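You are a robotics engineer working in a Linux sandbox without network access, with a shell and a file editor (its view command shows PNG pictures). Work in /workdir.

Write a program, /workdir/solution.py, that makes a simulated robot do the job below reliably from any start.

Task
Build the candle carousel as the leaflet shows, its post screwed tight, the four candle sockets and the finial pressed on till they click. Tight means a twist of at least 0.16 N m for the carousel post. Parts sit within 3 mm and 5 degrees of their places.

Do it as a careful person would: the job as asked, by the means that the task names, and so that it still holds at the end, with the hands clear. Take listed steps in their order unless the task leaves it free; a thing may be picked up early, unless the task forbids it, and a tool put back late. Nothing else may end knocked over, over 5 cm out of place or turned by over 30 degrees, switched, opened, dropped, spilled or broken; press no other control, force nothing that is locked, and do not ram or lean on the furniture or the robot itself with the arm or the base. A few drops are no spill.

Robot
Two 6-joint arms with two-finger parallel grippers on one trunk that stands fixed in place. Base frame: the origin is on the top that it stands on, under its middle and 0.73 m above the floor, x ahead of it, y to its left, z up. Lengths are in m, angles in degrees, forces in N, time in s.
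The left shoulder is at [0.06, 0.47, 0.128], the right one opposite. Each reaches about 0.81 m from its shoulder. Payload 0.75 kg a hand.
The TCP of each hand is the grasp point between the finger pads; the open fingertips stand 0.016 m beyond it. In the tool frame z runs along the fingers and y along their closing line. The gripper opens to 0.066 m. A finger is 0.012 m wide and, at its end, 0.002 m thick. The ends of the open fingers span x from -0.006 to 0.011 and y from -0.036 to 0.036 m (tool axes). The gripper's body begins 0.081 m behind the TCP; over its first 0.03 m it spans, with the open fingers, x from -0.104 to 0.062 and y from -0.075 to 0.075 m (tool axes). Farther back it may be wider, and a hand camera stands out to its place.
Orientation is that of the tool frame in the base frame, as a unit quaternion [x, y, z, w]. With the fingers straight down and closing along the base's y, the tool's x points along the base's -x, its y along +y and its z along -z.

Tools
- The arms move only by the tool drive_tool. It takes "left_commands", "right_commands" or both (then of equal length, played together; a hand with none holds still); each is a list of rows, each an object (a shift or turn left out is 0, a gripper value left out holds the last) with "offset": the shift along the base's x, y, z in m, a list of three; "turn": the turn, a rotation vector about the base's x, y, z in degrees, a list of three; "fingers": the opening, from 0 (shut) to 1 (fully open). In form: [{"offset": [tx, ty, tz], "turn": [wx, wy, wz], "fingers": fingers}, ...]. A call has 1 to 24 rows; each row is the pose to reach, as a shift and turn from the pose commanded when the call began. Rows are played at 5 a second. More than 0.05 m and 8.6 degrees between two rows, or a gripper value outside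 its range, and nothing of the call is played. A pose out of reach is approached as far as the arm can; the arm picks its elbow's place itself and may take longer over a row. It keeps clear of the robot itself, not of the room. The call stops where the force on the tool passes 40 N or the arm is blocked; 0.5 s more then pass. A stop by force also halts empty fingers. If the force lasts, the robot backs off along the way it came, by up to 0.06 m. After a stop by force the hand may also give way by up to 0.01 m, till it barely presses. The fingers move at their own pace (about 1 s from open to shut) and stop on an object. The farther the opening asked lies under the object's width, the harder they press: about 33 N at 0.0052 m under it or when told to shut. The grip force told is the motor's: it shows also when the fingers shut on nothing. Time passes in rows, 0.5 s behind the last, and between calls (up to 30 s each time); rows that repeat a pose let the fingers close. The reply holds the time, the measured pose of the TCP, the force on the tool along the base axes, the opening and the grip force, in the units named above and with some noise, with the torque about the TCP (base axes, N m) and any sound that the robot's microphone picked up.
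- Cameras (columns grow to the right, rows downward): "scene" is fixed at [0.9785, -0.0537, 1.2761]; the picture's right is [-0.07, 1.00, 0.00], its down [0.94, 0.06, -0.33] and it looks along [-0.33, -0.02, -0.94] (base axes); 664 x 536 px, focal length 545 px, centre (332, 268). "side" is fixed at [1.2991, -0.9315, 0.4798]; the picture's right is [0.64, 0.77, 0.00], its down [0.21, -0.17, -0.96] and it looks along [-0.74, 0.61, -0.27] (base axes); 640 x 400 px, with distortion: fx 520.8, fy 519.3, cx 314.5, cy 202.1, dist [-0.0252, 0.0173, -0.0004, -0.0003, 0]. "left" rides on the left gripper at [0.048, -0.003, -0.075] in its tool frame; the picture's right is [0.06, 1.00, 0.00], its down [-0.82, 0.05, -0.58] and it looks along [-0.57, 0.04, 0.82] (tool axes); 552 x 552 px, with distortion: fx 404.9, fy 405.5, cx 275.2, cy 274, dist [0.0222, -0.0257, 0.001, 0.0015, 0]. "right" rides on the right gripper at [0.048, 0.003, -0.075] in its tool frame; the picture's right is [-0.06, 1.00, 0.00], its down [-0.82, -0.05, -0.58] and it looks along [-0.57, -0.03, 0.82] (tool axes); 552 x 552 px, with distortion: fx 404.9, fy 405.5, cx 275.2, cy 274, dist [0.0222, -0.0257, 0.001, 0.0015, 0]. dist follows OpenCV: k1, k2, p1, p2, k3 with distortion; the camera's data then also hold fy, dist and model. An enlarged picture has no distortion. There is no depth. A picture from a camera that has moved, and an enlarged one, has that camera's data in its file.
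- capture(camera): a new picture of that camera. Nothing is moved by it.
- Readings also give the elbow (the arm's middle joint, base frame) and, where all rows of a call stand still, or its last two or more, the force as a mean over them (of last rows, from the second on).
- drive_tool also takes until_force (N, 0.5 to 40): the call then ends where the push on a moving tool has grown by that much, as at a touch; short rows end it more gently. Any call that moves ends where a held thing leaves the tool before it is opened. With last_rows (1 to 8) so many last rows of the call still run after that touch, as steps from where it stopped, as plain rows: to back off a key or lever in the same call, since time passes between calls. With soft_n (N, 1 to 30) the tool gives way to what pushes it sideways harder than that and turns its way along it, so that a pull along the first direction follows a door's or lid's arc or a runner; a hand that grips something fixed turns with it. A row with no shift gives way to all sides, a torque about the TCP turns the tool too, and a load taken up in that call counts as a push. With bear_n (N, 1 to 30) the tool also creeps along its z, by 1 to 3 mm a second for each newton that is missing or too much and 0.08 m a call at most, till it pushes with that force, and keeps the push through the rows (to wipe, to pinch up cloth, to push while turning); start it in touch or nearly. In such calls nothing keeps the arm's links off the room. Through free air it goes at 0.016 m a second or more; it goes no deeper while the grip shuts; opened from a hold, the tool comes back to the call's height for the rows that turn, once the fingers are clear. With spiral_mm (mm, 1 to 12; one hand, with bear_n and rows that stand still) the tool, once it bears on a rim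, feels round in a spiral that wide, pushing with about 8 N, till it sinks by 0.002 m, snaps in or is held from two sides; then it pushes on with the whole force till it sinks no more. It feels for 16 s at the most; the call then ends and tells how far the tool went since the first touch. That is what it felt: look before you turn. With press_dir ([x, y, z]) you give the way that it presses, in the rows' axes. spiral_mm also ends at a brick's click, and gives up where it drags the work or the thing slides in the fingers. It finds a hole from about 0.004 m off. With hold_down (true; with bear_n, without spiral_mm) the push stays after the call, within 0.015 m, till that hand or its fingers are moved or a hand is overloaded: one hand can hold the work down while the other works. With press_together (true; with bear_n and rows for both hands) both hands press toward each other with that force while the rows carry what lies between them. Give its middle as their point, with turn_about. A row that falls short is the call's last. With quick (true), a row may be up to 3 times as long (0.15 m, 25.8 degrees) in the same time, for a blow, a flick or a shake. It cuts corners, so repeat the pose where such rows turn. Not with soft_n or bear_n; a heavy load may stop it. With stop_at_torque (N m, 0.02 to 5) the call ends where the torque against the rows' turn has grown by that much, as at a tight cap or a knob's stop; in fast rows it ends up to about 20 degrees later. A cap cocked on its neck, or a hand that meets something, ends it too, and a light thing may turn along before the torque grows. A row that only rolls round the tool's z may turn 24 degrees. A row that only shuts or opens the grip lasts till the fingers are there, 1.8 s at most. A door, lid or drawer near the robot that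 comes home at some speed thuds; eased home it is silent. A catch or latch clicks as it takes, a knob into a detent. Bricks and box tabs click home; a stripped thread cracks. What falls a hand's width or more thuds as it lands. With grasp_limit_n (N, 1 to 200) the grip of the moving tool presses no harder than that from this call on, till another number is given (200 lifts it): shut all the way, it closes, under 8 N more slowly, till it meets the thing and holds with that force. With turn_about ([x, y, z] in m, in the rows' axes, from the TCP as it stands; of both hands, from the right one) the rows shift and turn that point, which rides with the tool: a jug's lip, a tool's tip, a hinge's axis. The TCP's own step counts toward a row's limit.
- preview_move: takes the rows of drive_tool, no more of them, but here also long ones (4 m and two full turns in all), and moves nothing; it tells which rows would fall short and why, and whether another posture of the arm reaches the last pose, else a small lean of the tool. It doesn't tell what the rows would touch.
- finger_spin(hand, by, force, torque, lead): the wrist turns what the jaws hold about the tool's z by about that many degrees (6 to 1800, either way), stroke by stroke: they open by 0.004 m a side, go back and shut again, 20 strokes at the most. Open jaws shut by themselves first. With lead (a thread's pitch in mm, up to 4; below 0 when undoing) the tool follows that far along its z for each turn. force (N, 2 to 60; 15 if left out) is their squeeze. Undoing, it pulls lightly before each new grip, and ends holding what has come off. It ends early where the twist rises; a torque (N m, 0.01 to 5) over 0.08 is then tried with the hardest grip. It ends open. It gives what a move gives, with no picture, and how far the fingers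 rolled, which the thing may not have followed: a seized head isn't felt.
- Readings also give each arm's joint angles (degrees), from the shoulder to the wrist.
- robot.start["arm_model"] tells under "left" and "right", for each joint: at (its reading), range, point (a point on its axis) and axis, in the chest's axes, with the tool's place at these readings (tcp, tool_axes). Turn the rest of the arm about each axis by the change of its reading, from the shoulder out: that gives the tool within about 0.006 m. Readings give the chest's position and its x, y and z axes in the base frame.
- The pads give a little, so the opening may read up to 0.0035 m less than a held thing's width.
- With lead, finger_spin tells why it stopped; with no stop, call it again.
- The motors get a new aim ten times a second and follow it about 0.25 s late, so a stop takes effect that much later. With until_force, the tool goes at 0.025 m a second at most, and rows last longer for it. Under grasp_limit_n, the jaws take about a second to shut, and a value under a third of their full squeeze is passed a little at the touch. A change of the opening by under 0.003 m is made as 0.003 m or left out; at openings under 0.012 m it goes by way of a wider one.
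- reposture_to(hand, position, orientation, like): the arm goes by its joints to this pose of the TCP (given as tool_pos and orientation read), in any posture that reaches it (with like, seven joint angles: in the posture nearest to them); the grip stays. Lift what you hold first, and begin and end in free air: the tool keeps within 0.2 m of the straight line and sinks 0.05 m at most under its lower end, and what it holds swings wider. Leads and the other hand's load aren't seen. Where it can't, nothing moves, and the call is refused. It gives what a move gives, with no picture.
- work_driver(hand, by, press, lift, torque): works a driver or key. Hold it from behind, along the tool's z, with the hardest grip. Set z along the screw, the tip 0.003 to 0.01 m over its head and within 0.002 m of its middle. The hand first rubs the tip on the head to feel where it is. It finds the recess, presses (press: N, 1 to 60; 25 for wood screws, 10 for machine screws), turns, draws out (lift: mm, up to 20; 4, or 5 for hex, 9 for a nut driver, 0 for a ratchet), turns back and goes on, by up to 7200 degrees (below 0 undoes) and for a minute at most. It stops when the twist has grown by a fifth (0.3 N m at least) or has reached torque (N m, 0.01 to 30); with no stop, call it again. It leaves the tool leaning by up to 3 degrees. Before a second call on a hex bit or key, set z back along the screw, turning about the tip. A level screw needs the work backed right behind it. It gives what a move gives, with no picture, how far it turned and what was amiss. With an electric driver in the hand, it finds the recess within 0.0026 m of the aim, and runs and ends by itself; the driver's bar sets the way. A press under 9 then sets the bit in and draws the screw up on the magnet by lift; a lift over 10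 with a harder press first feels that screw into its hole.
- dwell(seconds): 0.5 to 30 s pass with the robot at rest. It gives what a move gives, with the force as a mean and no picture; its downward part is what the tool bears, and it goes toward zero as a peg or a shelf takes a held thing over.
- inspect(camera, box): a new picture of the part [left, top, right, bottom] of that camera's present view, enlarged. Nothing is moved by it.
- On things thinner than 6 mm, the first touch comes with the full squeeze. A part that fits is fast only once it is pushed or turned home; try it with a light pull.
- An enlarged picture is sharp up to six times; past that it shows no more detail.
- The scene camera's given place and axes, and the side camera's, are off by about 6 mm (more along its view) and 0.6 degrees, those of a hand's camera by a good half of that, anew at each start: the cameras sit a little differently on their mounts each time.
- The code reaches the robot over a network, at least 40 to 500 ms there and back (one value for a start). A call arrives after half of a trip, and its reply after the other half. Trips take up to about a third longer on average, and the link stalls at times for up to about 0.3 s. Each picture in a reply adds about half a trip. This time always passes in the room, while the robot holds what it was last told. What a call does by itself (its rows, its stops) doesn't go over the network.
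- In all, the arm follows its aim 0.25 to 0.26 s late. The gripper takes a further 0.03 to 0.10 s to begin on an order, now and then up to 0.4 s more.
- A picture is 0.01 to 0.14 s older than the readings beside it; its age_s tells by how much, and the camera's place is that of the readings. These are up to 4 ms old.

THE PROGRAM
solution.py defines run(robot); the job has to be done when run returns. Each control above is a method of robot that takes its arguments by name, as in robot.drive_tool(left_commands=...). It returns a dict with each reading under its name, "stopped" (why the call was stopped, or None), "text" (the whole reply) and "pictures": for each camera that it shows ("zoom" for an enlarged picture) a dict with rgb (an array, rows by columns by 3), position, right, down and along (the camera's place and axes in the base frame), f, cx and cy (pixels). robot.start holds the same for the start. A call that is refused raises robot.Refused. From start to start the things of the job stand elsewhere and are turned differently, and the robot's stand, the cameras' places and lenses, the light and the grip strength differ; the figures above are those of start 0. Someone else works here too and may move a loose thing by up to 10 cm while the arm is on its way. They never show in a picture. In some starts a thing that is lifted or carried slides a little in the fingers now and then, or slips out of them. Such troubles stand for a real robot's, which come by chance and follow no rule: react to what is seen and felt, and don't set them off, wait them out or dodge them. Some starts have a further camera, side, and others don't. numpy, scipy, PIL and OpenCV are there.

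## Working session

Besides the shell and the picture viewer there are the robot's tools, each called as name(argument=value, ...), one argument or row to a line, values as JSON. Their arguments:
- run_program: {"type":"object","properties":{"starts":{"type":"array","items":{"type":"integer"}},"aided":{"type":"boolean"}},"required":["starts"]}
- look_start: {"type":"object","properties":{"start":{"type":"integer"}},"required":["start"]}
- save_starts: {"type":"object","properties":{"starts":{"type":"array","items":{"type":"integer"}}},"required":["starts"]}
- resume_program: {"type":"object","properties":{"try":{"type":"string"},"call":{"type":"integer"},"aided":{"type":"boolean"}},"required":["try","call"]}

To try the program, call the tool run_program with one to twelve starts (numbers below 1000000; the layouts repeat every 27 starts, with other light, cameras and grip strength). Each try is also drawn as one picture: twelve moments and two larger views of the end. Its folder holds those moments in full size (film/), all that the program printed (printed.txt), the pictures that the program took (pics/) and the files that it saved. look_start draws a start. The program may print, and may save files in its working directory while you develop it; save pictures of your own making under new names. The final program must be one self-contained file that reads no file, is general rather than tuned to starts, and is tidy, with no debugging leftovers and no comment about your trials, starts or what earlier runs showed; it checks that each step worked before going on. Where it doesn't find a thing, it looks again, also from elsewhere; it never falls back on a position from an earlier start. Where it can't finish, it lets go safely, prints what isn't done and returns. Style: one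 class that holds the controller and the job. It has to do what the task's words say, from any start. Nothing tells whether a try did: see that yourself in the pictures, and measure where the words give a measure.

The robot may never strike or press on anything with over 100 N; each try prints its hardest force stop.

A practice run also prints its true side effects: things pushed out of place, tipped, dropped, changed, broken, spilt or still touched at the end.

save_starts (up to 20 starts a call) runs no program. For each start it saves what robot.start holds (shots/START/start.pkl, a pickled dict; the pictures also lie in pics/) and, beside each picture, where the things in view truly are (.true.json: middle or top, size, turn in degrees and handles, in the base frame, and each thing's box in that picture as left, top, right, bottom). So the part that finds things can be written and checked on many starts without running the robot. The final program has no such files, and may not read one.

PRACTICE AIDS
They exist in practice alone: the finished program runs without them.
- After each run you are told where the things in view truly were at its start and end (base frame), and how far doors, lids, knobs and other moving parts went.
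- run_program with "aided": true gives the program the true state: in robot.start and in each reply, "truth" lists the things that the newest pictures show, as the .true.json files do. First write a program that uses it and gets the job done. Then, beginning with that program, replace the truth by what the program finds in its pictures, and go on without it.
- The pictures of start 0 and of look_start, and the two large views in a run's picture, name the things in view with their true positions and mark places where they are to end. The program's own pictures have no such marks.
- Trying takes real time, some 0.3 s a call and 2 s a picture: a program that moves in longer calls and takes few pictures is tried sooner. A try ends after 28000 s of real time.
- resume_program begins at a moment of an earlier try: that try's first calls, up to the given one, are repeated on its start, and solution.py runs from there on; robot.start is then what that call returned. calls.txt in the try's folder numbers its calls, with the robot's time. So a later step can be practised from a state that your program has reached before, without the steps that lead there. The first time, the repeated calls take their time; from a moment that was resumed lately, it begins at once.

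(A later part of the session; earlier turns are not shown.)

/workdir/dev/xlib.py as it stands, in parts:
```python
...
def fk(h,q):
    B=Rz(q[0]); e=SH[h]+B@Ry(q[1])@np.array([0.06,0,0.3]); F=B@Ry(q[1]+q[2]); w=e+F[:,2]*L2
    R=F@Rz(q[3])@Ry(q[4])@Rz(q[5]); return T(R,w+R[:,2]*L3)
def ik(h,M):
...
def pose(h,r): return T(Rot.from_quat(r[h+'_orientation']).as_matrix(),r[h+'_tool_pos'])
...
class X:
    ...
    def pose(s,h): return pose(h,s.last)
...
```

```bash
cd /workdir/dev; d=$(ls -d runs/*_start0 | tail -1); grep -v '^left\|^chest' $d/printed.txt; python3 - <<EOF
from xlib import *
np.set_printoptions(linewidth=200,suppress=True,precision=2)
rec=pickle.load(open('$d/rec.pkl','rb')); h='right'; q0=rec[0][1]
for i,(t,q,r) in enumerate(rec):
    qm=ik(h,pose(h,r))
    if t=='step':
        if i%2: print(t,((q-q0)/D)[[0,3]],(qm-q0)/D)
    else: print(t,'%.1f'%r['t'],'lag',(q-qm)/D,(fk(h,q)-pose(h,r))[:3,3]*1000)
EOF
```

```text
STOP stopped in row 13 (right hand): the force on the tool changed by as much as was asked; the commanded pose now lies on the row's line, as far along as the tool got
t: 149.5
right_tool_pos: [0.4408, 0.0396, 0.0342]
right_orientation: [-0.385, 0.853, 0.143, 0.323]
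right_wrist_force: [0.0, -1.6, 0.5]
right_ft_torque: [0.23, -0.11, 0.04]
right_gripper_width: 0.0
right_grasp_force: 23.4
right_joint angles: [54.5, 39.8, 0.0, 77.2, -11.0, 22.3, 14.5]
right_elbow: [0.1979, -0.276, 0.3201]
right joints allow a turn about the tool's z of: [160.0, -190.0]
stopped in row 13 (right hand): the force on the tool changed by as much as was asked; the commanded pose now lies on the row's line, as far along as the tool got
[0.4406, 0.0393, 0.0342] [-0.385, 0.853, 0.142, 0.322] [0.1, -0.66, 0.01] [0.19, -0.05, 0.02]
[0.4405, 0.0392, 0.0342] [-0.386, 0.853, 0.142, 0.321] [-0.27, -0.67, -0.08] [0.2, -0.12, 0.01]
[0.4412, 0.0404, 0.0351] [-0.385, 0.852, 0.144, 0.324] [-1.2, -1.42, 1.28] [-0.24, 0.1, -0.05] [ 0.05  0.29  0.43 -0.46 -0.51  0.57]
[0.4416, 0.0416, 0.0352] [-0.383, 0.851, 0.148, 0.327] [0.74, 1.14, 2.68] [-0.16, 0.15, -0.07] [ 0.05  0.67  0.6  -0.7  -0.54  0.73]
[0.4422, 0.0419, 0.0339] [-0.383, 0.85, 0.149, 0.331] [0.17, 0.64, 4.67] [-0.19, 0.17, -0.02] [ 0.05  1.06  0.45 -0.66 -0.46  0.61]
[0.4429, 0.0429, 0.0338] [-0.382, 0.848, 0.151, 0.334] [-2.09, -2.33, 8.07] [-0.22, 0.15, -0.09] [ 0.05  1.46  0.48 -0.54 -0.38  0.61]
[0.4436, 0.0436, 0.0337] [-0.382, 0.847, 0.152, 0.337] [-3.43, -4.38, 10.89] [-0.25, 0.18, -0.06] [ 0.05  1.87  0.6  -0.63 -0.49  0.73]
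[0.4443, 0.0446, 0.0338] [-0.381, 0.846, 0.154, 0.34] [-3.87, -4.92, 13.58] [-0.25, 0.19, -0.07] [ 0.05  2.28  0.59 -0.65 -0.39  0.67]
[0.445, 0.0453, 0.0337] [-0.381, 0.844, 0.156, 0.344] [-4.46, -6.01, 16.9] [-0.28, 0.23, -0.06] [ 0.05  2.81  0.47 -0.59 -0.18  0.73]
[0.4454, 0.0458, 0.0337] [-0.38, 0.842, 0.158, 0.348] [-5.45, -7.28, 18.1] [-0.33, 0.22, -0.06] [ 0.05  3.25  0.34 -0.55 -0.16  0.72]
[0.4459, 0.0464, 0.0335] [-0.379, 0.842, 0.159, 0.35] [-9.41, -12.8, 20.97] [-0.31, 0.2, -0.02] [ 0.05  3.69  0.38 -0.64 -0.23  0.73]
[-0.   -0.   -0.02]
rest 19.1 lag [-0.08  0.13  0.14  1.05 -0.35 -1.17] [-0.7  0.9 -1.7]
rest 20.3 lag [-0.08  0.13  0.04  1.06 -0.25 -1.18] [-0.6  1.  -1.2]
rest 21.5 lag [-0.07  0.09  0.03  0.99 -0.33 -1.17] [-0.4  1.2 -0.5]
rest 22.7 lag [-0.08  0.08 -0.06  0.99 -0.23 -1.18] [-0.3  1.3  0. ]
rest 23.9 lag [-0.15  0.05 -0.    1.25 -0.31 -1.41] [-0.1  1.1  0.1]
rest 27.7 lag [-0.17 -0.05 -0.07  1.37 -0.3  -1.52] [0.1 1.3 1.6]
rest 31.5 lag [-0.12 -0.11 -0.16  1.08 -0.11 -1.18] [0.1 1.2 2.5]
rest 35.5 lag [-0.13 -0.18 -0.12  1.09 -0.07 -1.2 ] [-0.  1.  3.]
step [0.12 0.24] [ 0.24  0.11  0.56 -1.59 -0.35  1.76]
step [0.24 0.48] [ 0.3   0.21  0.79 -0.6   0.01  1.54]
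step [0.36 0.72] [ 0.56  0.31  0.75 -0.8   0.41  2.41]
step [0.48 0.96] [ 0.67  0.26  0.97 -0.73  0.27  2.58]
step [0.6 1.2] [ 0.75  0.32  1.15 -0.51  0.48  2.62]
step [0.72 1.44] [ 0.78  0.35  1.22 -0.    0.58  2.48]
step [0.84 1.68] [0.91 0.47 1.3  0.09 1.26 2.69]
step [0.96 1.92] [ 1.24  0.51  1.61 -0.09  1.12  3.95]
step [0.84 1.68] [1.19 0.58 1.63 0.55 1.23 2.73]
step [0.72 1.44] [ 1.2   0.63  1.55 -0.    1.34  2.98]
step [0.6 1.2] [ 1.08  0.68  1.36 -0.33  1.14  2.6 ]
step [0.48 0.96] [ 0.86  0.66  1.35 -0.25  0.53  2.39]
step [0.36 0.72] [ 0.83  0.72  1.27 -0.6   0.46  2.32]
step [0.24 0.48] [ 0.61  0.73  1.01 -0.78  0.32  2.01]
step [0.12 0.24] [ 0.54  0.75  0.88 -1.24 -0.06  2.04]
step [ 0. -0.] [ 0.41  0.73  0.86 -1.62 -0.5   1.95]
step [-0.12 -0.24] [ 0.28  0.69  0.81 -1.68 -0.57  1.59]
step [-0.24 -0.48] [ 0.04  0.67  0.77 -1.51 -0.65  0.53]
step [-0.36 -0.72] [-0.06  0.67  0.7  -1.92 -1.06  0.5 ]
step [-0.48 -0.96] [-0.23  0.62  0.66 -1.87 -1.33  0.09]
step [-0.48 -0.96] [-0.35  0.59  0.51 -1.7  -1.4  -0.47]
step [-0.36 -0.72] [-0.16  0.55  0.48 -2.34 -1.19  0.95]
step [-0.24 -0.48] [-0.13  0.55  0.45 -2.11 -1.24  1.  ]
step [-0.12 -0.24] [-0.06  0.48  0.71 -1.8  -0.59  1.  ]
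step [ 0. -0.] [ 0.04  0.5   0.63 -1.14 -0.45  1.04]
step [0.12 0.24] [ 0.11  0.51  0.9  -0.93  0.01  1.13]
step [0.24 0.48] [ 0.22  0.49  0.98 -0.6  -0.22  1.14]
step [0.36 0.72] [ 0.37  0.52  1.   -0.53  0.2   1.93]
jump 105.0 lag [-0.47 -0.73 -0.43  1.68 -0.4  -1.96] [ 3.67  1.36 11.92]
dither 107.6 lag [-0.4  -0.65 -0.91  1.62  0.55 -1.77] [ 2.97  1.26 12.32]
jump 108.7 lag [-0.19  0.44 -1.69  1.26  0.57 -1.33] [3.22 4.37 5.88]
dither 111.3 lag [-0.15  0.09 -0.95  1.43  0.67 -1.46] [0.62 2.27 4.28]
jump 112.5 lag [-0.2  -1.1  -0.89  1.22  0.33 -1.05] [ 2.16  2.41 17.91]
dither 115.1 lag [-0.28 -1.1  -0.68  1.7   0.24 -1.95] [ 1.76  1.91 16.61]
jump 116.3 lag [-0.1   0.2  -0.56  1.55  0.12 -1.47] [-0.15  2.62  1.47]
dither 118.9 lag [-0.36  0.11 -0.98  1.83  0.46 -1.71] [2.35 1.92 4.77]
jump 120.1 lag [-0.08 -0.81 -1.04  1.34  0.39 -1.54] [ 1.1   3.89 15.45]
dither 122.7 lag [-0.26 -0.8  -0.74  1.    0.58 -1.02] [ 2.1   0.79 12.85]
jump 123.9 lag [-0.31 -1.12 -0.14  1.07  0.41 -0.79] [ 1.12 -0.83 12.47]
dither 126.5 lag [-0.15 -1.07 -0.53  1.36  0.27 -1.15] [ 0.72  2.17 14.97]
jump 127.8 lag [-0.21 -1.06  0.18  2.01 -0.53 -1.75] [-0.23  1.84 11.57]
dither 130.3 lag [-0.29 -0.97 -0.77  1.9   0.36 -1.67] [ 1.77  2.44 15.37]
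jump 131.5 lag [-0.06 -0.05 -1.    1.04  0.34 -1.25] [1.12 3.61 6.85]
dither 134.1 lag [-0.15 -0.12 -0.95  1.35  0.49 -1.27] [1.02 2.91 6.85]
jump 135.3 lag [-0.14  0.4  -0.84  1.13  0.07 -0.91] [1.48 2.88 1.32]
dither 137.9 lag [-0.16  0.17 -0.78  0.66  0.24 -0.51] [2.08 1.78 3.12]
jump 139.1 lag [-0.42 -0.78 -0.74  1.2   0.39 -1.22] [ 3.61  0.49 12.97]
dither 141.7 lag [-0.34 -0.74 -0.79  1.65  0.3  -1.72] [ 2.61  1.89 13.07]
```

```bash
cd /workdir; ls; ls dev runs; cat dev/xlib.py; cat dev/vis.py
```

```text
dev
pics
runs
shots
solution.py
start0
dev:
a1.py
a2.py
a3.py
a4.py
a5.py
a6.py
a7.py
a8.py
e1.py
e2.py
e3.py
e4.py
e5.py
mont.py
runs
shots
showlog.py
vis.py
xlib.py

runs:
001_start0
004_start0
005_start0
005_start2
005_start5
006_start1
007_start0
008_start1
009_start0
"""quick experiment library (development only)"""
import pickle
import numpy as np
from scipy.spatial.transform import Rotation as Rot
D=np.pi/180
def rv(v): return Rot.from_rotvec(v).as_matrix()
def lg(R): return Rot.from_matrix(R).as_rotvec()
def Rz(a): c,s=np.cos(a),np.sin(a); return np.array([[c,-s,0],[s,c,0],[0,0,1.]])
def Ry(a): c,s=np.cos(a),np.sin(a); return np.array([[c,0,s],[0,1,0],[-s,0,c]])
def T(R,p): M=np.eye(4); M[:3,:3]=R; M[:3,3]=p; return M
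def inv(M): return T(M[:3,:3].T,-M[:3,:3].T@M[:3,3])
SH={'left':np.array([0.06,0.47,0.128]),'right':np.array([0.06,-0.47,0.128])}
SG={'left':np.array([-1,1,1,-1,1,-1.]),'right':np.ones(6)}
L1=np.hypot(0.3,0.06); A1=np.arctan2(0.06,0.3); L2=0.3; L3=0.2
LO=np.array([-175,-104,2,-175,-105,-175.])*D; HI=np.array([175,70,178,175,126,175.])*D
def qof(h,r): return np.array(r[h+'_joint angles'])[[0,1,3,4,5,6]]*D*SG[h]
def fk(h,q):
    B=Rz(q[0]); e=SH[h]+B@Ry(q[1])@np.array([0.06,0,0.3]); F=B@Ry(q[1]+q[2]); w=e+F[:,2]*L2
    R=F@Rz(q[3])@Ry(q[4])@Rz(q[5]); return T(R,w+R[:,2]*L3)
def ik(h,M):
    w=M[:3,3]-L3*M[:3,2]-SH[h]; az=np.arctan2(w[1],w[0]); r=np.hypot(w[0],w[1]); d=np.linalg.norm(w)
    if d>L1+L2-0.004: return None
    g=np.arccos((d*d-L1*L1-L2*L2)/(2*L1*L2)); q2=g+A1
    q1=np.arctan2(r,w[2])-np.arctan2(L2*np.sin(g),L1+L2*np.cos(g))-A1
    W=(Rz(az)@Ry(q1+q2)).T@M[:3,:3]
    q=np.array([az,q1,q2,np.arctan2(W[1,2],W[0,2]),np.arccos(W[2,2]),np.arctan2(W[2,1],-W[2,0])])
    if (q<LO+2*D).any() or (q>HI-2*D).any(): return None
    return q
def pose(h,r): return T(Rot.from_quat(r[h+'_orientation']).as_matrix(),r[h+'_tool_pos'])
def campose(p): 
    R=np.array([p['right'],p['down'],p['along']]).T; u,s,vt=np.linalg.svd(R); return T(u@vt,p['position'])
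def tool(p,az,lean,roll=0):
    """fingers point along azimuth az, leaning by lean from straight down; roll 0: camera side below/toward shoulder"""
    return T(Rz(az*D)@Ry((180-lean)*D)@Rz(roll*D),p)
class X:
    def __init__(s,robot):
        s.r=robot; s.last=robot.start; s.log=[]
        s.cmd={h:pose(h,s.last) for h in SH}
        s.mount={}
        for h in SH:
            if h in robot.start['pictures']: s.mount[h]=inv(pose(h,s.last))@campose(robot.start['pictures'][h])
    def pose(s,h): return pose(h,s.last)
    def rows(s,h,Ms,fingers=None,**kw):
        C=s.cmd[h]
        rows=[{'offset':(M[:3,3]-C[:3,3]).tolist(),'turn':(lg(M[:3,:3]@C[:3,:3].T)/D).tolist()} for M in Ms]
        if fingers is not None:
            for r in rows: r['fingers']=fingers
        r=s.r.drive_tool(**{h+'_commands':rows},**kw); s.last=r; s.cmd[h]=Ms[-1]
        if r['stopped']: print('STOP',r['stopped']); s.cmd[h]=s.pose(h)
        return r
    def path(s,h,Ms,**kw):
        for i in range(0,len(Ms),20): r=s.rows(h,Ms[i:i+20]+([Ms[-1]]*2 if i+20>=len(Ms) else []),**kw)
        return r
    def line(s,h,M,step=0.03,**kw):
        C=s.cmd[h]; w=lg(M[:3,:3]@C[:3,:3].T); d=M[:3,3]-C[:3,3]
        n=int(max(np.linalg.norm(d)/step,np.linalg.norm(w)/D/7))+1
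        return s.path(h,[T(rv(w*t)@C[:3,:3],C[:3,3]+d*t) for t in np.arange(1,n+1)/n],**kw)
    def jmove(s,h,M,**kw):
        q0=ik(h,s.cmd[h]); q1=ik(h,M)
        if q0 is None: q0=qof(h,s.last)
        fine=[fk(h,q0+(q1-q0)*t) for t in np.linspace(0,1,201)]
        n=max(max(np.linalg.norm(a[:3,3]-b[:3,3])/0.035,np.linalg.norm(lg(a[:3,:3]@b[:3,:3].T))/D/7) for a,b in zip(fine,fine[1:]))*200
        n=int(n)+1
        return s.path(h,[fk(h,q0+(q1-q0)*t) for t in np.arange(1,n+1)/n],**kw)
    def lookpose(s,h,P,dist,az,lean,roll=0):
        M=tool(np.zeros(3),az,lean,roll); C=M@s.mount[h]
        M[:3,3]=np.array(P)-C[:3,2]*dist-C[:3,3]; return M
    def shot(s,cam,box=None,tag=''):
        r=s.r.capture(camera=cam) if box is None else s.r.inspect(camera=cam,box=[int(round(b)) for b in box])
        p=r['pictures'][cam if box is None else 'zoom']
        s.log.append(dict(cam=cam,tag=tag,pic=p,read={k:v for k,v in s.last.items() if k not in('pictures','text')},truth=r.get('truth'),cmd=dict(s.cmd)))
        return p
    def save(s): pickle.dump(s.log,open('log.pkl','wb'))
"""edge-based fitting, development version"""
import cv2, numpy as np
from types import SimpleNamespace as NS
from xlib import *
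def lathe(pts,at=(0,0,0),smooth=()):
    p=np.array(pts,float)/1000; d=np.diff(p,axis=0); L=np.linalg.norm(d,axis=1)
    n=np.c_[d[:,1],-d[:,0]]/L[:,None]
    turn=np.arctan2(d[:-1,0]*d[1:,1]-d[:-1,1]*d[1:,0],(d[:-1]*d[1:]).sum(1))
    sharp=np.abs(turn)>28*D
    for i in smooth: sharp[i-1]=False
    return NS(p=p,d=d,L=L,n=n,convex=turn>0,sharp=sharp,at=np.array(at,float)/1000)
def view(pic):
    rgb=np.ascontiguousarray(pic['rgb']); K=np.array([[pic['f'],0,pic['cx']],[0,pic.get('fy',pic['f']),pic['cy']],[0,0,1.]])
    K0=K.copy(); K0[:2,2]-=PC
    if 'dist' in pic: rgb=cv2.undistort(rgb,K0,np.array(pic['dist'],float))
    return NS(rgb=rgb,K=K0,T=campose(pic),img=cv2.GaussianBlur(rgb.astype(np.float32),(0,0),0.8))
PC=0.5
def app(M,P): return P@M[:3,:3].T+M[:3,3]
def proj(v,P,Tc=None):
    c=app(inv(v.T if Tc is None else Tc),P); return c[...,:2]/c[...,2:]*[v.K[0,0],v.K[1,1]]+v.K[:2,2]
def edges(s,eye,step):
    """points, tangents, outward normals, silhouette flag, (segment, t, phi) in the body's frame"""
    e=eye-s.at; rho=np.hypot(e[0],e[1])+1e-9; f0=np.arctan2(e[1],e[0])
    k=(s.n*s.p[:-1]).sum(1)-s.n[:,1]*e[2]
    out=[]
    for j in range(len(s.L)):
        nr,nz=s.n[j]
        if abs(k[j])<abs(nr)*rho:
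            m=max(1,int(round(s.L[j]/step))); t=(np.arange(m)+.5)/m
            for sg in(-1,1):
                out.append(np.c_[np.full(m,j),t,np.full(m,f0+sg*np.arccos(k[j]/nr/rho)),np.tile([s.d[j,0]/s.L[j],0,s.d[j,1]/s.L[j],nr,nz,1],(m,1))])
        if j and s.p[j,0]>0:
            m=max(12,int(2*np.pi*s.p[j,0]/step)); f=(np.arange(m)+.5)*2*np.pi/m
            a=s.n[j-1,0]*rho*np.cos(f)>k[j-1]; b=nr*rho*np.cos(f)>k[j]
            sil=(a!=b)&s.convex[j-1]; ok=sil|(a&b&s.sharp[j-1]); nb=s.n[j-1]+s.n[j]; nb/=np.linalg.norm(nb)
            out.append(np.c_[np.full(m,j),np.zeros(m),f+f0,np.tile([0,1,0,nb[0],nb[1]],(m,1)),sil][ok])
    o=np.vstack(out); j=o[:,0].astype(int); rz=s.p[j]+s.d[j]*o[:,1:2]; c,sn=np.cos(o[:,2]),np.sin(o[:,2])
    P=np.c_[rz[:,0]*c,rz[:,0]*sn,rz[:,1]]+s.at
    return P,np.c_[o[:,3]*c-o[:,4]*sn,o[:,3]*sn+o[:,4]*c,o[:,5]],np.c_[o[:,6]*c,o[:,6]*sn,o[:,7]],o[:,8]>0,o[:,:3]
def hidden(s,P,eye):
    p=P-s.at; d=eye-P; dist=np.linalg.norm(d,axis=1,keepdims=True); d=d/dist
    nr,nz=s.n.T; g=(s.n*s.p[:-1]).sum(1)-nz*p[:,2:]; h=-nz*d[:,2:]
    a=nr**2*(d[:,:2]**2).sum(1,keepdims=True)-h*h; b=nr**2*(p[:,:2]*d[:,:2]).sum(1,keepdims=True)-g*h; c=nr**2*(p[:,:2]**2).sum(1,keepdims=True)-g*g
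    disc=b*b-a*c; root=np.sqrt(np.maximum(disc,0)); a=np.where(np.abs(a)<1e-12,1e-12,a); res=np.zeros(len(P),bool)
    for t in((-b-root)/a,(-b+root)/a):
        r=np.hypot(p[:,:1]+t*d[:,:1],p[:,1:2]+t*d[:,1:2])-s.p[:-1,0]; z=p[:,2:]+t*d[:,2:]-s.p[:-1,1]
        u=(r*s.d[:,0]+z*s.d[:,1])/s.L**2
        res|=((t>1e-4)&(t<dist)&(u>=0)&(u<=1)&(np.abs(r*nr+z*nz)<1e-6)).any(1)
    return res
def contour(v,model,M,others=(),px=5):
    eye=app(inv(M),v.T[:3,3]); step=px*np.linalg.norm(eye)/v.K[0,0]
    parts=[edges(s,eye,step*getattr(s,'coarse',1)) for s in model]
    P,Tn,N,sil,idx=[np.concatenate(a) for a in zip(*parts)]
    sid=np.concatenate([np.full(len(p[0]),i) for i,p in enumerate(parts)])
    W=app(M,P); u=proj(v,W); H,Wd=v.rgb.shape[:2]
    ok=(u[:,0]>4)&(u[:,0]<Wd-5)&(u[:,1]>4)&(u[:,1]<H-5)&(app(inv(v.T),W)[:,2]>0.01)
    Q=P+N*1.2e-4
    for mo,Mo in [(model,M)]+list(others):
        X=inv(Mo)@M
        for s in mo:
            i=np.flatnonzero(ok); ok[i]=~hidden(s,app(X,Q[i]),app(X,eye))
    t=proj(v,app(M,P+Tn*1e-4))-u; tl=np.linalg.norm(t,axis=1); n=np.c_[-t[:,1],t[:,0]]/(tl[:,None]+1e-12)
    n*=np.where(((proj(v,app(M,P+N*1e-4))-u)*n).sum(1)<0,-1,1)[:,None]
    w=np.clip(tl/(1e-4*px/step),0,1)
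    return NS(P=P[ok],u=u[ok],n=n[ok],sil=sil[ok],idx=idx[ok],sid=sid[ok],w=w[ok])
def seek(v,c,L,dark=38):
    """offset along each normal of the best edge within L px, and its weight"""
    st=max(1.,L/12); K=int(np.ceil(L/st))+2; s=np.arange(-K,K+1)*st
    img=v.img if st<1.5 else cv2.GaussianBlur(v.img,(0,0),st*0.6)
    t=np.c_[-c.n[:,1],c.n[:,0]]; prof=0
    for a in(-1.5*st,0,1.5*st):
        xy=(c.u[:,None]+c.n[:,None]*s[None,:,None]+t[:,None]*a).astype(np.float32)
        prof=prof+cv2.remap(img,xy[...,0],xy[...,1],cv2.INTER_LINEAR,borderMode=cv2.BORDER_REPLICATE)/3
    g=np.linalg.norm(prof[:,2:]-prof[:,:-2],axis=2); s=s[1:-1]
    m=g[:,1:-1]; peak=(m>=g[:,:-2])&(m>g[:,2:])
    strength=np.clip((m-4)/16,0,1)*(m/g.max(1,keepdims=True).clip(1))**0.5
    sc=peak*strength*np.exp(-0.5*(s[1:-1]/(L*0.6))**2); j=sc.argmax(1); i=np.arange(len(j))
    a,b,cc=g[i,j],g[i,j+1],g[i,j+2]; off=s[j+1]+st*0.5*(a-cc)/np.minimum(a-2*b+cc,-1e-6)
    w=strength[i,j]*peak[i,j]
    if dark: w=w*(np.minimum(prof[i,j].max(1),prof[i,j+4].max(1))>dark)
    return np.where(w>0,off,0),w
def shift(v,cs,R,blur=1.5):
    u=np.vstack([c.u for c in cs]); n=np.vstack([c.n for c in cs]); w=np.concatenate([c.w*np.where(c.sil,1,.5) for c in cs])
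    img=cv2.GaussianBlur(v.img,(0,0),blur); gx=cv2.Sobel(img,-1,1,0)/4; gy=cv2.Sobel(img,-1,0,1)/4
    xx,xy,yy=(gx*gx).sum(2),(gx*gy).sum(2),(gy*gy).sum(2); mag=np.sqrt(xx+yy); th=0.5*np.arctan2(2*xy,xx-yy)
    b=np.round(np.arctan2(n[:,1],n[:,0])/np.pi*12).astype(int)%12; S=np.zeros((2*R+1,2*R+1),np.float32)
    for k in range(12):
        m=np.pad(cv2.GaussianBlur(np.clip((mag-2)/12,0,1)*np.cos(th-k*np.pi/12)**8,(0,0),blur),R)
        for (x,y),ww in zip(np.round(u[b==k]).astype(int),w[b==k]): S+=ww*m[y:y+2*R+1,x:x+2*R+1]
    y,x=np.unravel_index(S.argmax(),S.shape); return np.array([x-R,y-R]),S.max()/w.sum()
def jac(v,W,n):
    """d(offset along n)/d(world point)"""
    c=app(inv(v.T),W); f=np.array([v.K[0,0],v.K[1,1]]); a=n*f/c[:,2:]
    return np.c_[a,-(a*c[:,:2]).sum(1)/c[:,2]]@v.T[:3,:3].T
def nudge(M,x,pivot):
    R=rv(x[3:]); return T(R@M[:3,:3],R@(M[:3,3]-pivot)+pivot+x[:3])
def fit1(v,model,M,sig,Ls=(12,8,5,3,2,2),others=(),px=5,dark=38):
    M0=M; piv=M0[:3,3]
    for L in Ls:
        c=contour(v,model,M,others,px)
        off,w=seek(v,c,L,dark); w=w*c.w*np.where(c.sil,1,.6); W=app(M,c.P); J=jac(v,W,c.n); J=np.c_[J,np.cross(W-M[:3,3],J)]
        e=np.r_[M[:3,3]-M0[:3,3],lg(M[:3,:3]@M0[:3,:3].T)]; x=np.zeros(6); sp=max(0.5,L/4)
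        for it in range(5):
            ww=w/(1+((off-J@x)/sp)**2)/sp**2/4
            H=J.T@(J*ww[:,None])+np.diag(1/np.array(sig)**2); x=np.linalg.solve(H,J.T@(ww*off)-e/np.array(sig)**2)
        M=nudge(M,x,M[:3,3])
    r=off-J@x
    return M,NS(q=(c.w*(w>0)*(np.abs(r)<1)).sum()/c.w.sum(),rms=np.sqrt((ww*r*r).sum()/ww.sum()),cov=np.linalg.inv(H),c=c,off=off,w=w)
def draw(v,cs,z=1,col=(0,255,255)):
    im=cv2.resize(v.rgb,None,fx=z,fy=z,interpolation=cv2.INTER_CUBIC)
    for c in cs:
        for u,s in zip(c.u,c.sil): cv2.circle(im,tuple(np.round(((u+.5)*z-.5)*16).astype(int)),10,col if s else (255,0,255),-1,cv2.LINE_AA,4)
    return im
def sheet(ims,cols,out='/tmp/m.png',size=None):
    if size: ims=[cv2.resize(i,(size,size*i.shape[0]//i.shape[1]),interpolation=cv2.INTER_AREA) for i in ims]
    h=max(i.shape[0] for i in ims); w=max(i.shape[1] for i in ims); W=np.zeros((h*((len(ims)+cols-1)//cols),w*cols,3),np.uint8)
    for k,i in enumerate(ims): W[k//cols*h:k//cols*h+i.shape[0],k%cols*w:k%cols*w+i.shape[1]]=i
    cv2.imwrite(out,W[...,::-1])
def ray(v,u):
    d=v.T[:3,:3]@np.r_[(np.array(u)-v.K[:2,2])/[v.K[0,0],v.K[1,1]],1]; return d/np.linalg.norm(d)
def onplane(v,u,z):
    d=ray(v,u); return v.T[:3,3]+d*(z-v.T[2,3])/d[2]
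def aim(v,P,u):
    """turn the camera so that P shows at u"""
    a=ray(v,u); b=P-v.T[:3,3]; b=b/np.linalg.norm(b); v.T=nudge(v.T,np.r_[0,0,0,np.cross(a,b)],v.T[:3,3])
def axis_pose(p,a):
    a=np.array(a,float); a/=np.linalg.norm(a); w=np.cross([0,0,1],a); s=np.linalg.norm(w)
    return T(rv(w/s*np.arctan2(s,a[2])) if s>1e-9 else np.eye(3),p)
def refine_shape(make,x0,obs,sig,sigx=1.0,rounds=(10,6,4,3,2,2),px=4,dark=0):
    """obs: list of [view, pose]; jointly fits shape numbers (mm) and poses"""
    x=np.array(x0,float); n=len(x)
    for L in rounds:
        model=make(x); H=np.zeros((n+6*len(obs),)*2); g=np.zeros(len(H)); rows=[]
        def pts(model,c):
            P=np.zeros_like(c.P)
            for i,s in enumerate(model):
                m=c.sid==i; j=c.idx[m,0].astype(int); rz=s.p[j]+s.d[j]*c.idx[m,1:2]; f=c.idx[m,2]
                P[m]=np.c_[rz[:,0]*np.cos(f),rz[:,0]*np.sin(f),rz[:,1]]+s.at
            return P
        dm=[make(x+np.eye(n)[i]*0.01) for i in range(n)]
        for k,(v,M) in enumerate(obs):
            c=contour(v,model,M,(),px); off,w=seek(v,c,L,dark); W=app(M,c.P); Jp=jac(v,W,c.n); J=np.zeros((len(off),len(H)))
            for i in range(n): J[:,i]=(Jp*((pts(dm[i],c)-c.P)@M[:3,:3].T)).sum(1)/0.01
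            J[:,n+6*k:n+6*k+6]=np.c_[Jp,np.cross(W-M[:3,3],Jp)]; rows.append((J,off,w*c.w))
        J,off,w=[np.concatenate(a) for a in zip(*rows)]; pr=1/np.r_[np.ones(n)*sigx,np.tile(sig,len(obs))]**2; d=np.zeros(len(H)); sp=max(.5,L/4)
        for it in range(6):
            ww=w/(1+((off-J@d)/sp)**2)/sp**2; H=J.T@(J*ww[:,None])+np.diag(pr); d=np.linalg.solve(H,J.T@(ww*off)-pr*np.r_[x-x0,np.zeros(6*len(obs))])
        x=x+d[:n]
        for k,o in enumerate(obs): o[1]=nudge(o[1],d[n+6*k:n+6*k+6],o[1][:3,3])
    r=off-J@d
    return x,np.sqrt(np.diag(np.linalg.inv(H)))[:n],np.sqrt((ww*r*r).sum()/ww.sum())
```

View /workdir/start0/pics/000_scene.png

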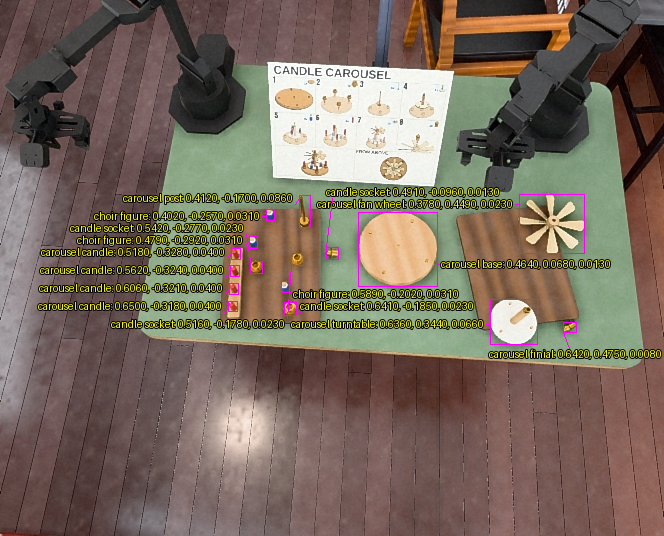

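View /workdir/start0/pics/000_side.png

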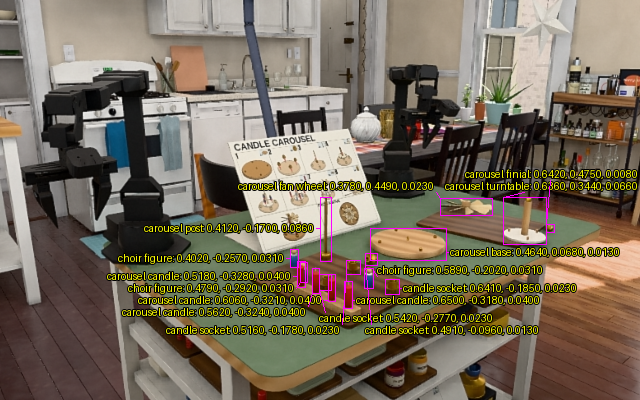

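```bash
cd /workdir/dev; cat showlog.py mont.py a3.py; ls ../runs/001_start0 ../runs/001_start0/pics | head -60; python -c "
import pickle
for r in ['006_start1','008_start1']:
    L=pickle.load(open('runs/%s/log.pkl'%r,'rb'))
    print(r,[(i,l['tag']) for i,l in enumerate(L)])
"
```

```text
import sys,pickle
from PIL import Image, ImageDraw
def show(log,idx,cols,size,out='/tmp/m.png'):
    rows=(len(idx)+cols-1)//cols
    W=Image.new('RGB',(size*cols,size*rows))
    for k,i in enumerate(idx):
        im=Image.fromarray(log[i]['pic']['rgb']); im=im.resize((size,int(size*im.height/im.width)),Image.LANCZOS)
        d=ImageDraw.Draw(im); t='%d %s'%(i,log[i]['tag']); d.rectangle((0,0,6*len(t)+4,12),fill='black'); d.text((2,0),t,fill='yellow')
        W.paste(im,((k%cols)*size,(k//cols)*size))
    W.save(out)
if __name__=='__main__':
    log=pickle.load(open(sys.argv[1]+'/log.pkl','rb'))
    idx=[int(a) for a in sys.argv[4:]] or list(range(len(log)))
    show(log,idx,int(sys.argv[2]),int(sys.argv[3]))
import sys
from PIL import Image, ImageDraw
def mont(files,out,cols=3,size=None):
    ims=[Image.open(f).convert('RGB') for f in files]
    if size: ims=[im.resize((size,int(im.height*size/im.width)),Image.LANCZOS) for im in ims]
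    w=max(i.width for i in ims); h=max(i.height for i in ims)
    rows=(len(ims)+cols-1)//cols
    W=Image.new('RGB',(w*min(cols,len(ims)),h*rows))
    for i,(im,f) in enumerate(zip(ims,files)):
        d=ImageDraw.Draw(im); t=f.split('/')[-1][:-4]; d.rectangle((0,0,6*len(t)+4,12),fill='black'); d.text((2,0),t,fill='yellow')
        W.paste(im,((i%cols)*w,(i//cols)*h))
    W.save(out)
if __name__=='__main__':
    mont(sys.argv[3:],'/tmp/m.png',int(sys.argv[1]),int(sys.argv[2]) or None)
from xlib import *
import pickle
from scipy.optimize import least_squares
out=pickle.load(open('/tmp/cal.pkl','rb'))
def chain(h,q):
    B=Rz(q[0]); e=SH[h]+B@Ry(q[1])@np.array([0.06,0,0.3]); F=B@Ry(q[1]+q[2]); w=e+F[:,2]*L2
    G=F@Rz(q[3]); R=G@Ry(q[4])@Rz(q[5])
    return [SH[h],SH[h],e,w,w,w],[np.array([0,0,1.]),B[:,1],B[:,1],F[:,2],G[:,1],R[:,2]],T(R,w+R[:,2]*L3)
def grav(h,q):
    P,A,M=chain(h,q); ms=[(1,(P[1]+P[2])/2,0.8),(2,(P[2]+P[3])/2,0.75),(4,P[3]+M[:3,2]*0.09,0.75)]
    return np.array([sum(A[j]@np.cross(c-P[j],[0,0,-9.81*m]) for k,c,m in ms if k>=j) for j in range(6)])
for s in [0,2,5]:
  for h in SH:
    d=[o for o in out if o['s']==s and o['h']==h and o['q']>0.5]
    qs=[ik(h,pose(h,o['read'])) for o in d]; qs=[qof(h,o['read']) if q is None else q for q,o in zip(qs,d)]
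    mounts=[inv(fk(h,q))@o['T0'] for q,o in zip(qs,d)]; gs=[grav(h,q) for q in qs]
    def res(x,mode):
        r=[]
        for q,o,m,g in zip(qs,d,mounts,gs):
            qq=q+x[:6]*D
            if mode>0: qq=qq+x[15:21]*D*g
            if mode>1: qq=qq+x[21:27]*D*np.tanh(g/0.05)
            C=fk(h,qq)@m@T(rv(x[9:12]*D),x[6:9]/1000)
            B=o['B']@T(Rz(x[14]*D),[x[12]/1000,x[13]/1000,0])
            Mp=o['T0']@inv(C)@B; Mm=o['T0']@inv(o['Tc'])@o['B']
            r.append(np.r_[(Mp-Mm)[:3,3]*1000,lg(Mp[:3,:3]@Mm[:3,:3].T)/D*3])
        return np.r_[np.ravel(r),x[:6]/3,x[6:9]/2,x[9:12]/.3,x[12:15]/.3,x[15:]/3]
    for mode in (0,1,2):
        f=least_squares(res,np.zeros(27),args=(mode,)); r=f.fun[:-27].reshape(-1,6); x=f.x
        print(s,h[0],len(d),'rms',np.round(np.sqrt((r**2).mean(0))/[1,1,1,3,3,3],2),'off',np.round(x[:6],1),'mnt',np.round(x[6:12],1),'cmp',np.round(x[16:20],2) if mode else '','bl',np.round(x[24:26],2) if mode>1 else '')
../runs/001_start0:
calls.txt
film
film.png
pics
printed.txt
solution.py
z_a.png
z_b.png
z_c.png
z_d.png
z_l1.png
z_l2.png
z_l3.png
z_l4.png
z_leaf.png
z_sa.png
z_sb.png
z_sl.png

../runs/001_start0/pics:
000_left.json
000_left.png
000_right.json
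000_right.png
000_scene.json
000_scene.png
000_side.json
000_side.png
001_zoom.json
001_zoom.png
002_zoom.json
002_zoom.png
003_zoom.json
003_zoom.png
004_zoom.json
004_zoom.png
005_zoom.json
005_zoom.png
006_zoom.json
006_zoom.png
007_zoom.json
007_zoom.png
008_zoom.json
008_zoom.png
009_zoom.json
009_zoom.png
011_zoom.json
011_zoom.png
012_zoom.json
012_zoom.png
013_zoom.json
013_zoom.png
006_start1 [(0, 'L1 wide'), (1, 'L1 socket'), (2, 'L1 socket'), (3, 'L1 socket'), (4, 'L1 socket'), (5, 'L1 figure'), (6, 'L1 figure'), (7, 'L1 figure'), (8, 'L1 candle'), (9, 'L1 candle'), (10, 'L1 postfoot'), (11, 'L2 wide'), (12, 'L2 base'), (13, 'L2 stud'), (14, 'L2 near'), (15, 'L2 s1'), (16, 'L2 s2'), (17, 'R1 wide'), (18, 'R1 turntable'), (19, 'R1 wheel'), (20, 'R1 finial'), (21, 'R1 tttop'), (22, 'R1 ttfoot'), (23, 'R1 hub'), (24, 'R2 wide'), (25, 'R2 socket'), (26, 'R2 socket'), (27, 'R2 figure'), (28, 'R2 figure'), (29, 'R2 candle'), (30, 'R2 candle'), (31, 'L3 wide'), (32, 'L3 finial'), (33, 'L4 wide'), (34, 'L4 turntable'), (35, 'L4 tttop'), (36, 'L5 wide'), (37, 'L5 wheel'), (38, 'L5 hub')]
008_start1 [(0, 'L1 wide'), (1, 'L1 post'), (2, 'L1 postfoot'), (3, 'L1 posttop'), (4, 'R1 wide'), (5, 'R1 post'), (6, 'R1 postfoot'), (7, 'R1 posttop'), (8, 'R2 wide'), (9, 'R2 candle'), (10, 'R2 candle'), (11, 'R3 wide'), (12, 'R3 wheel'), (13, 'R3 hub'), (14, 'R4 wide'), (15, 'R4 leaf'), (16, 'L5 wide'), (17, 'L5 wheel'), (18, 'L5 hub')]
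```

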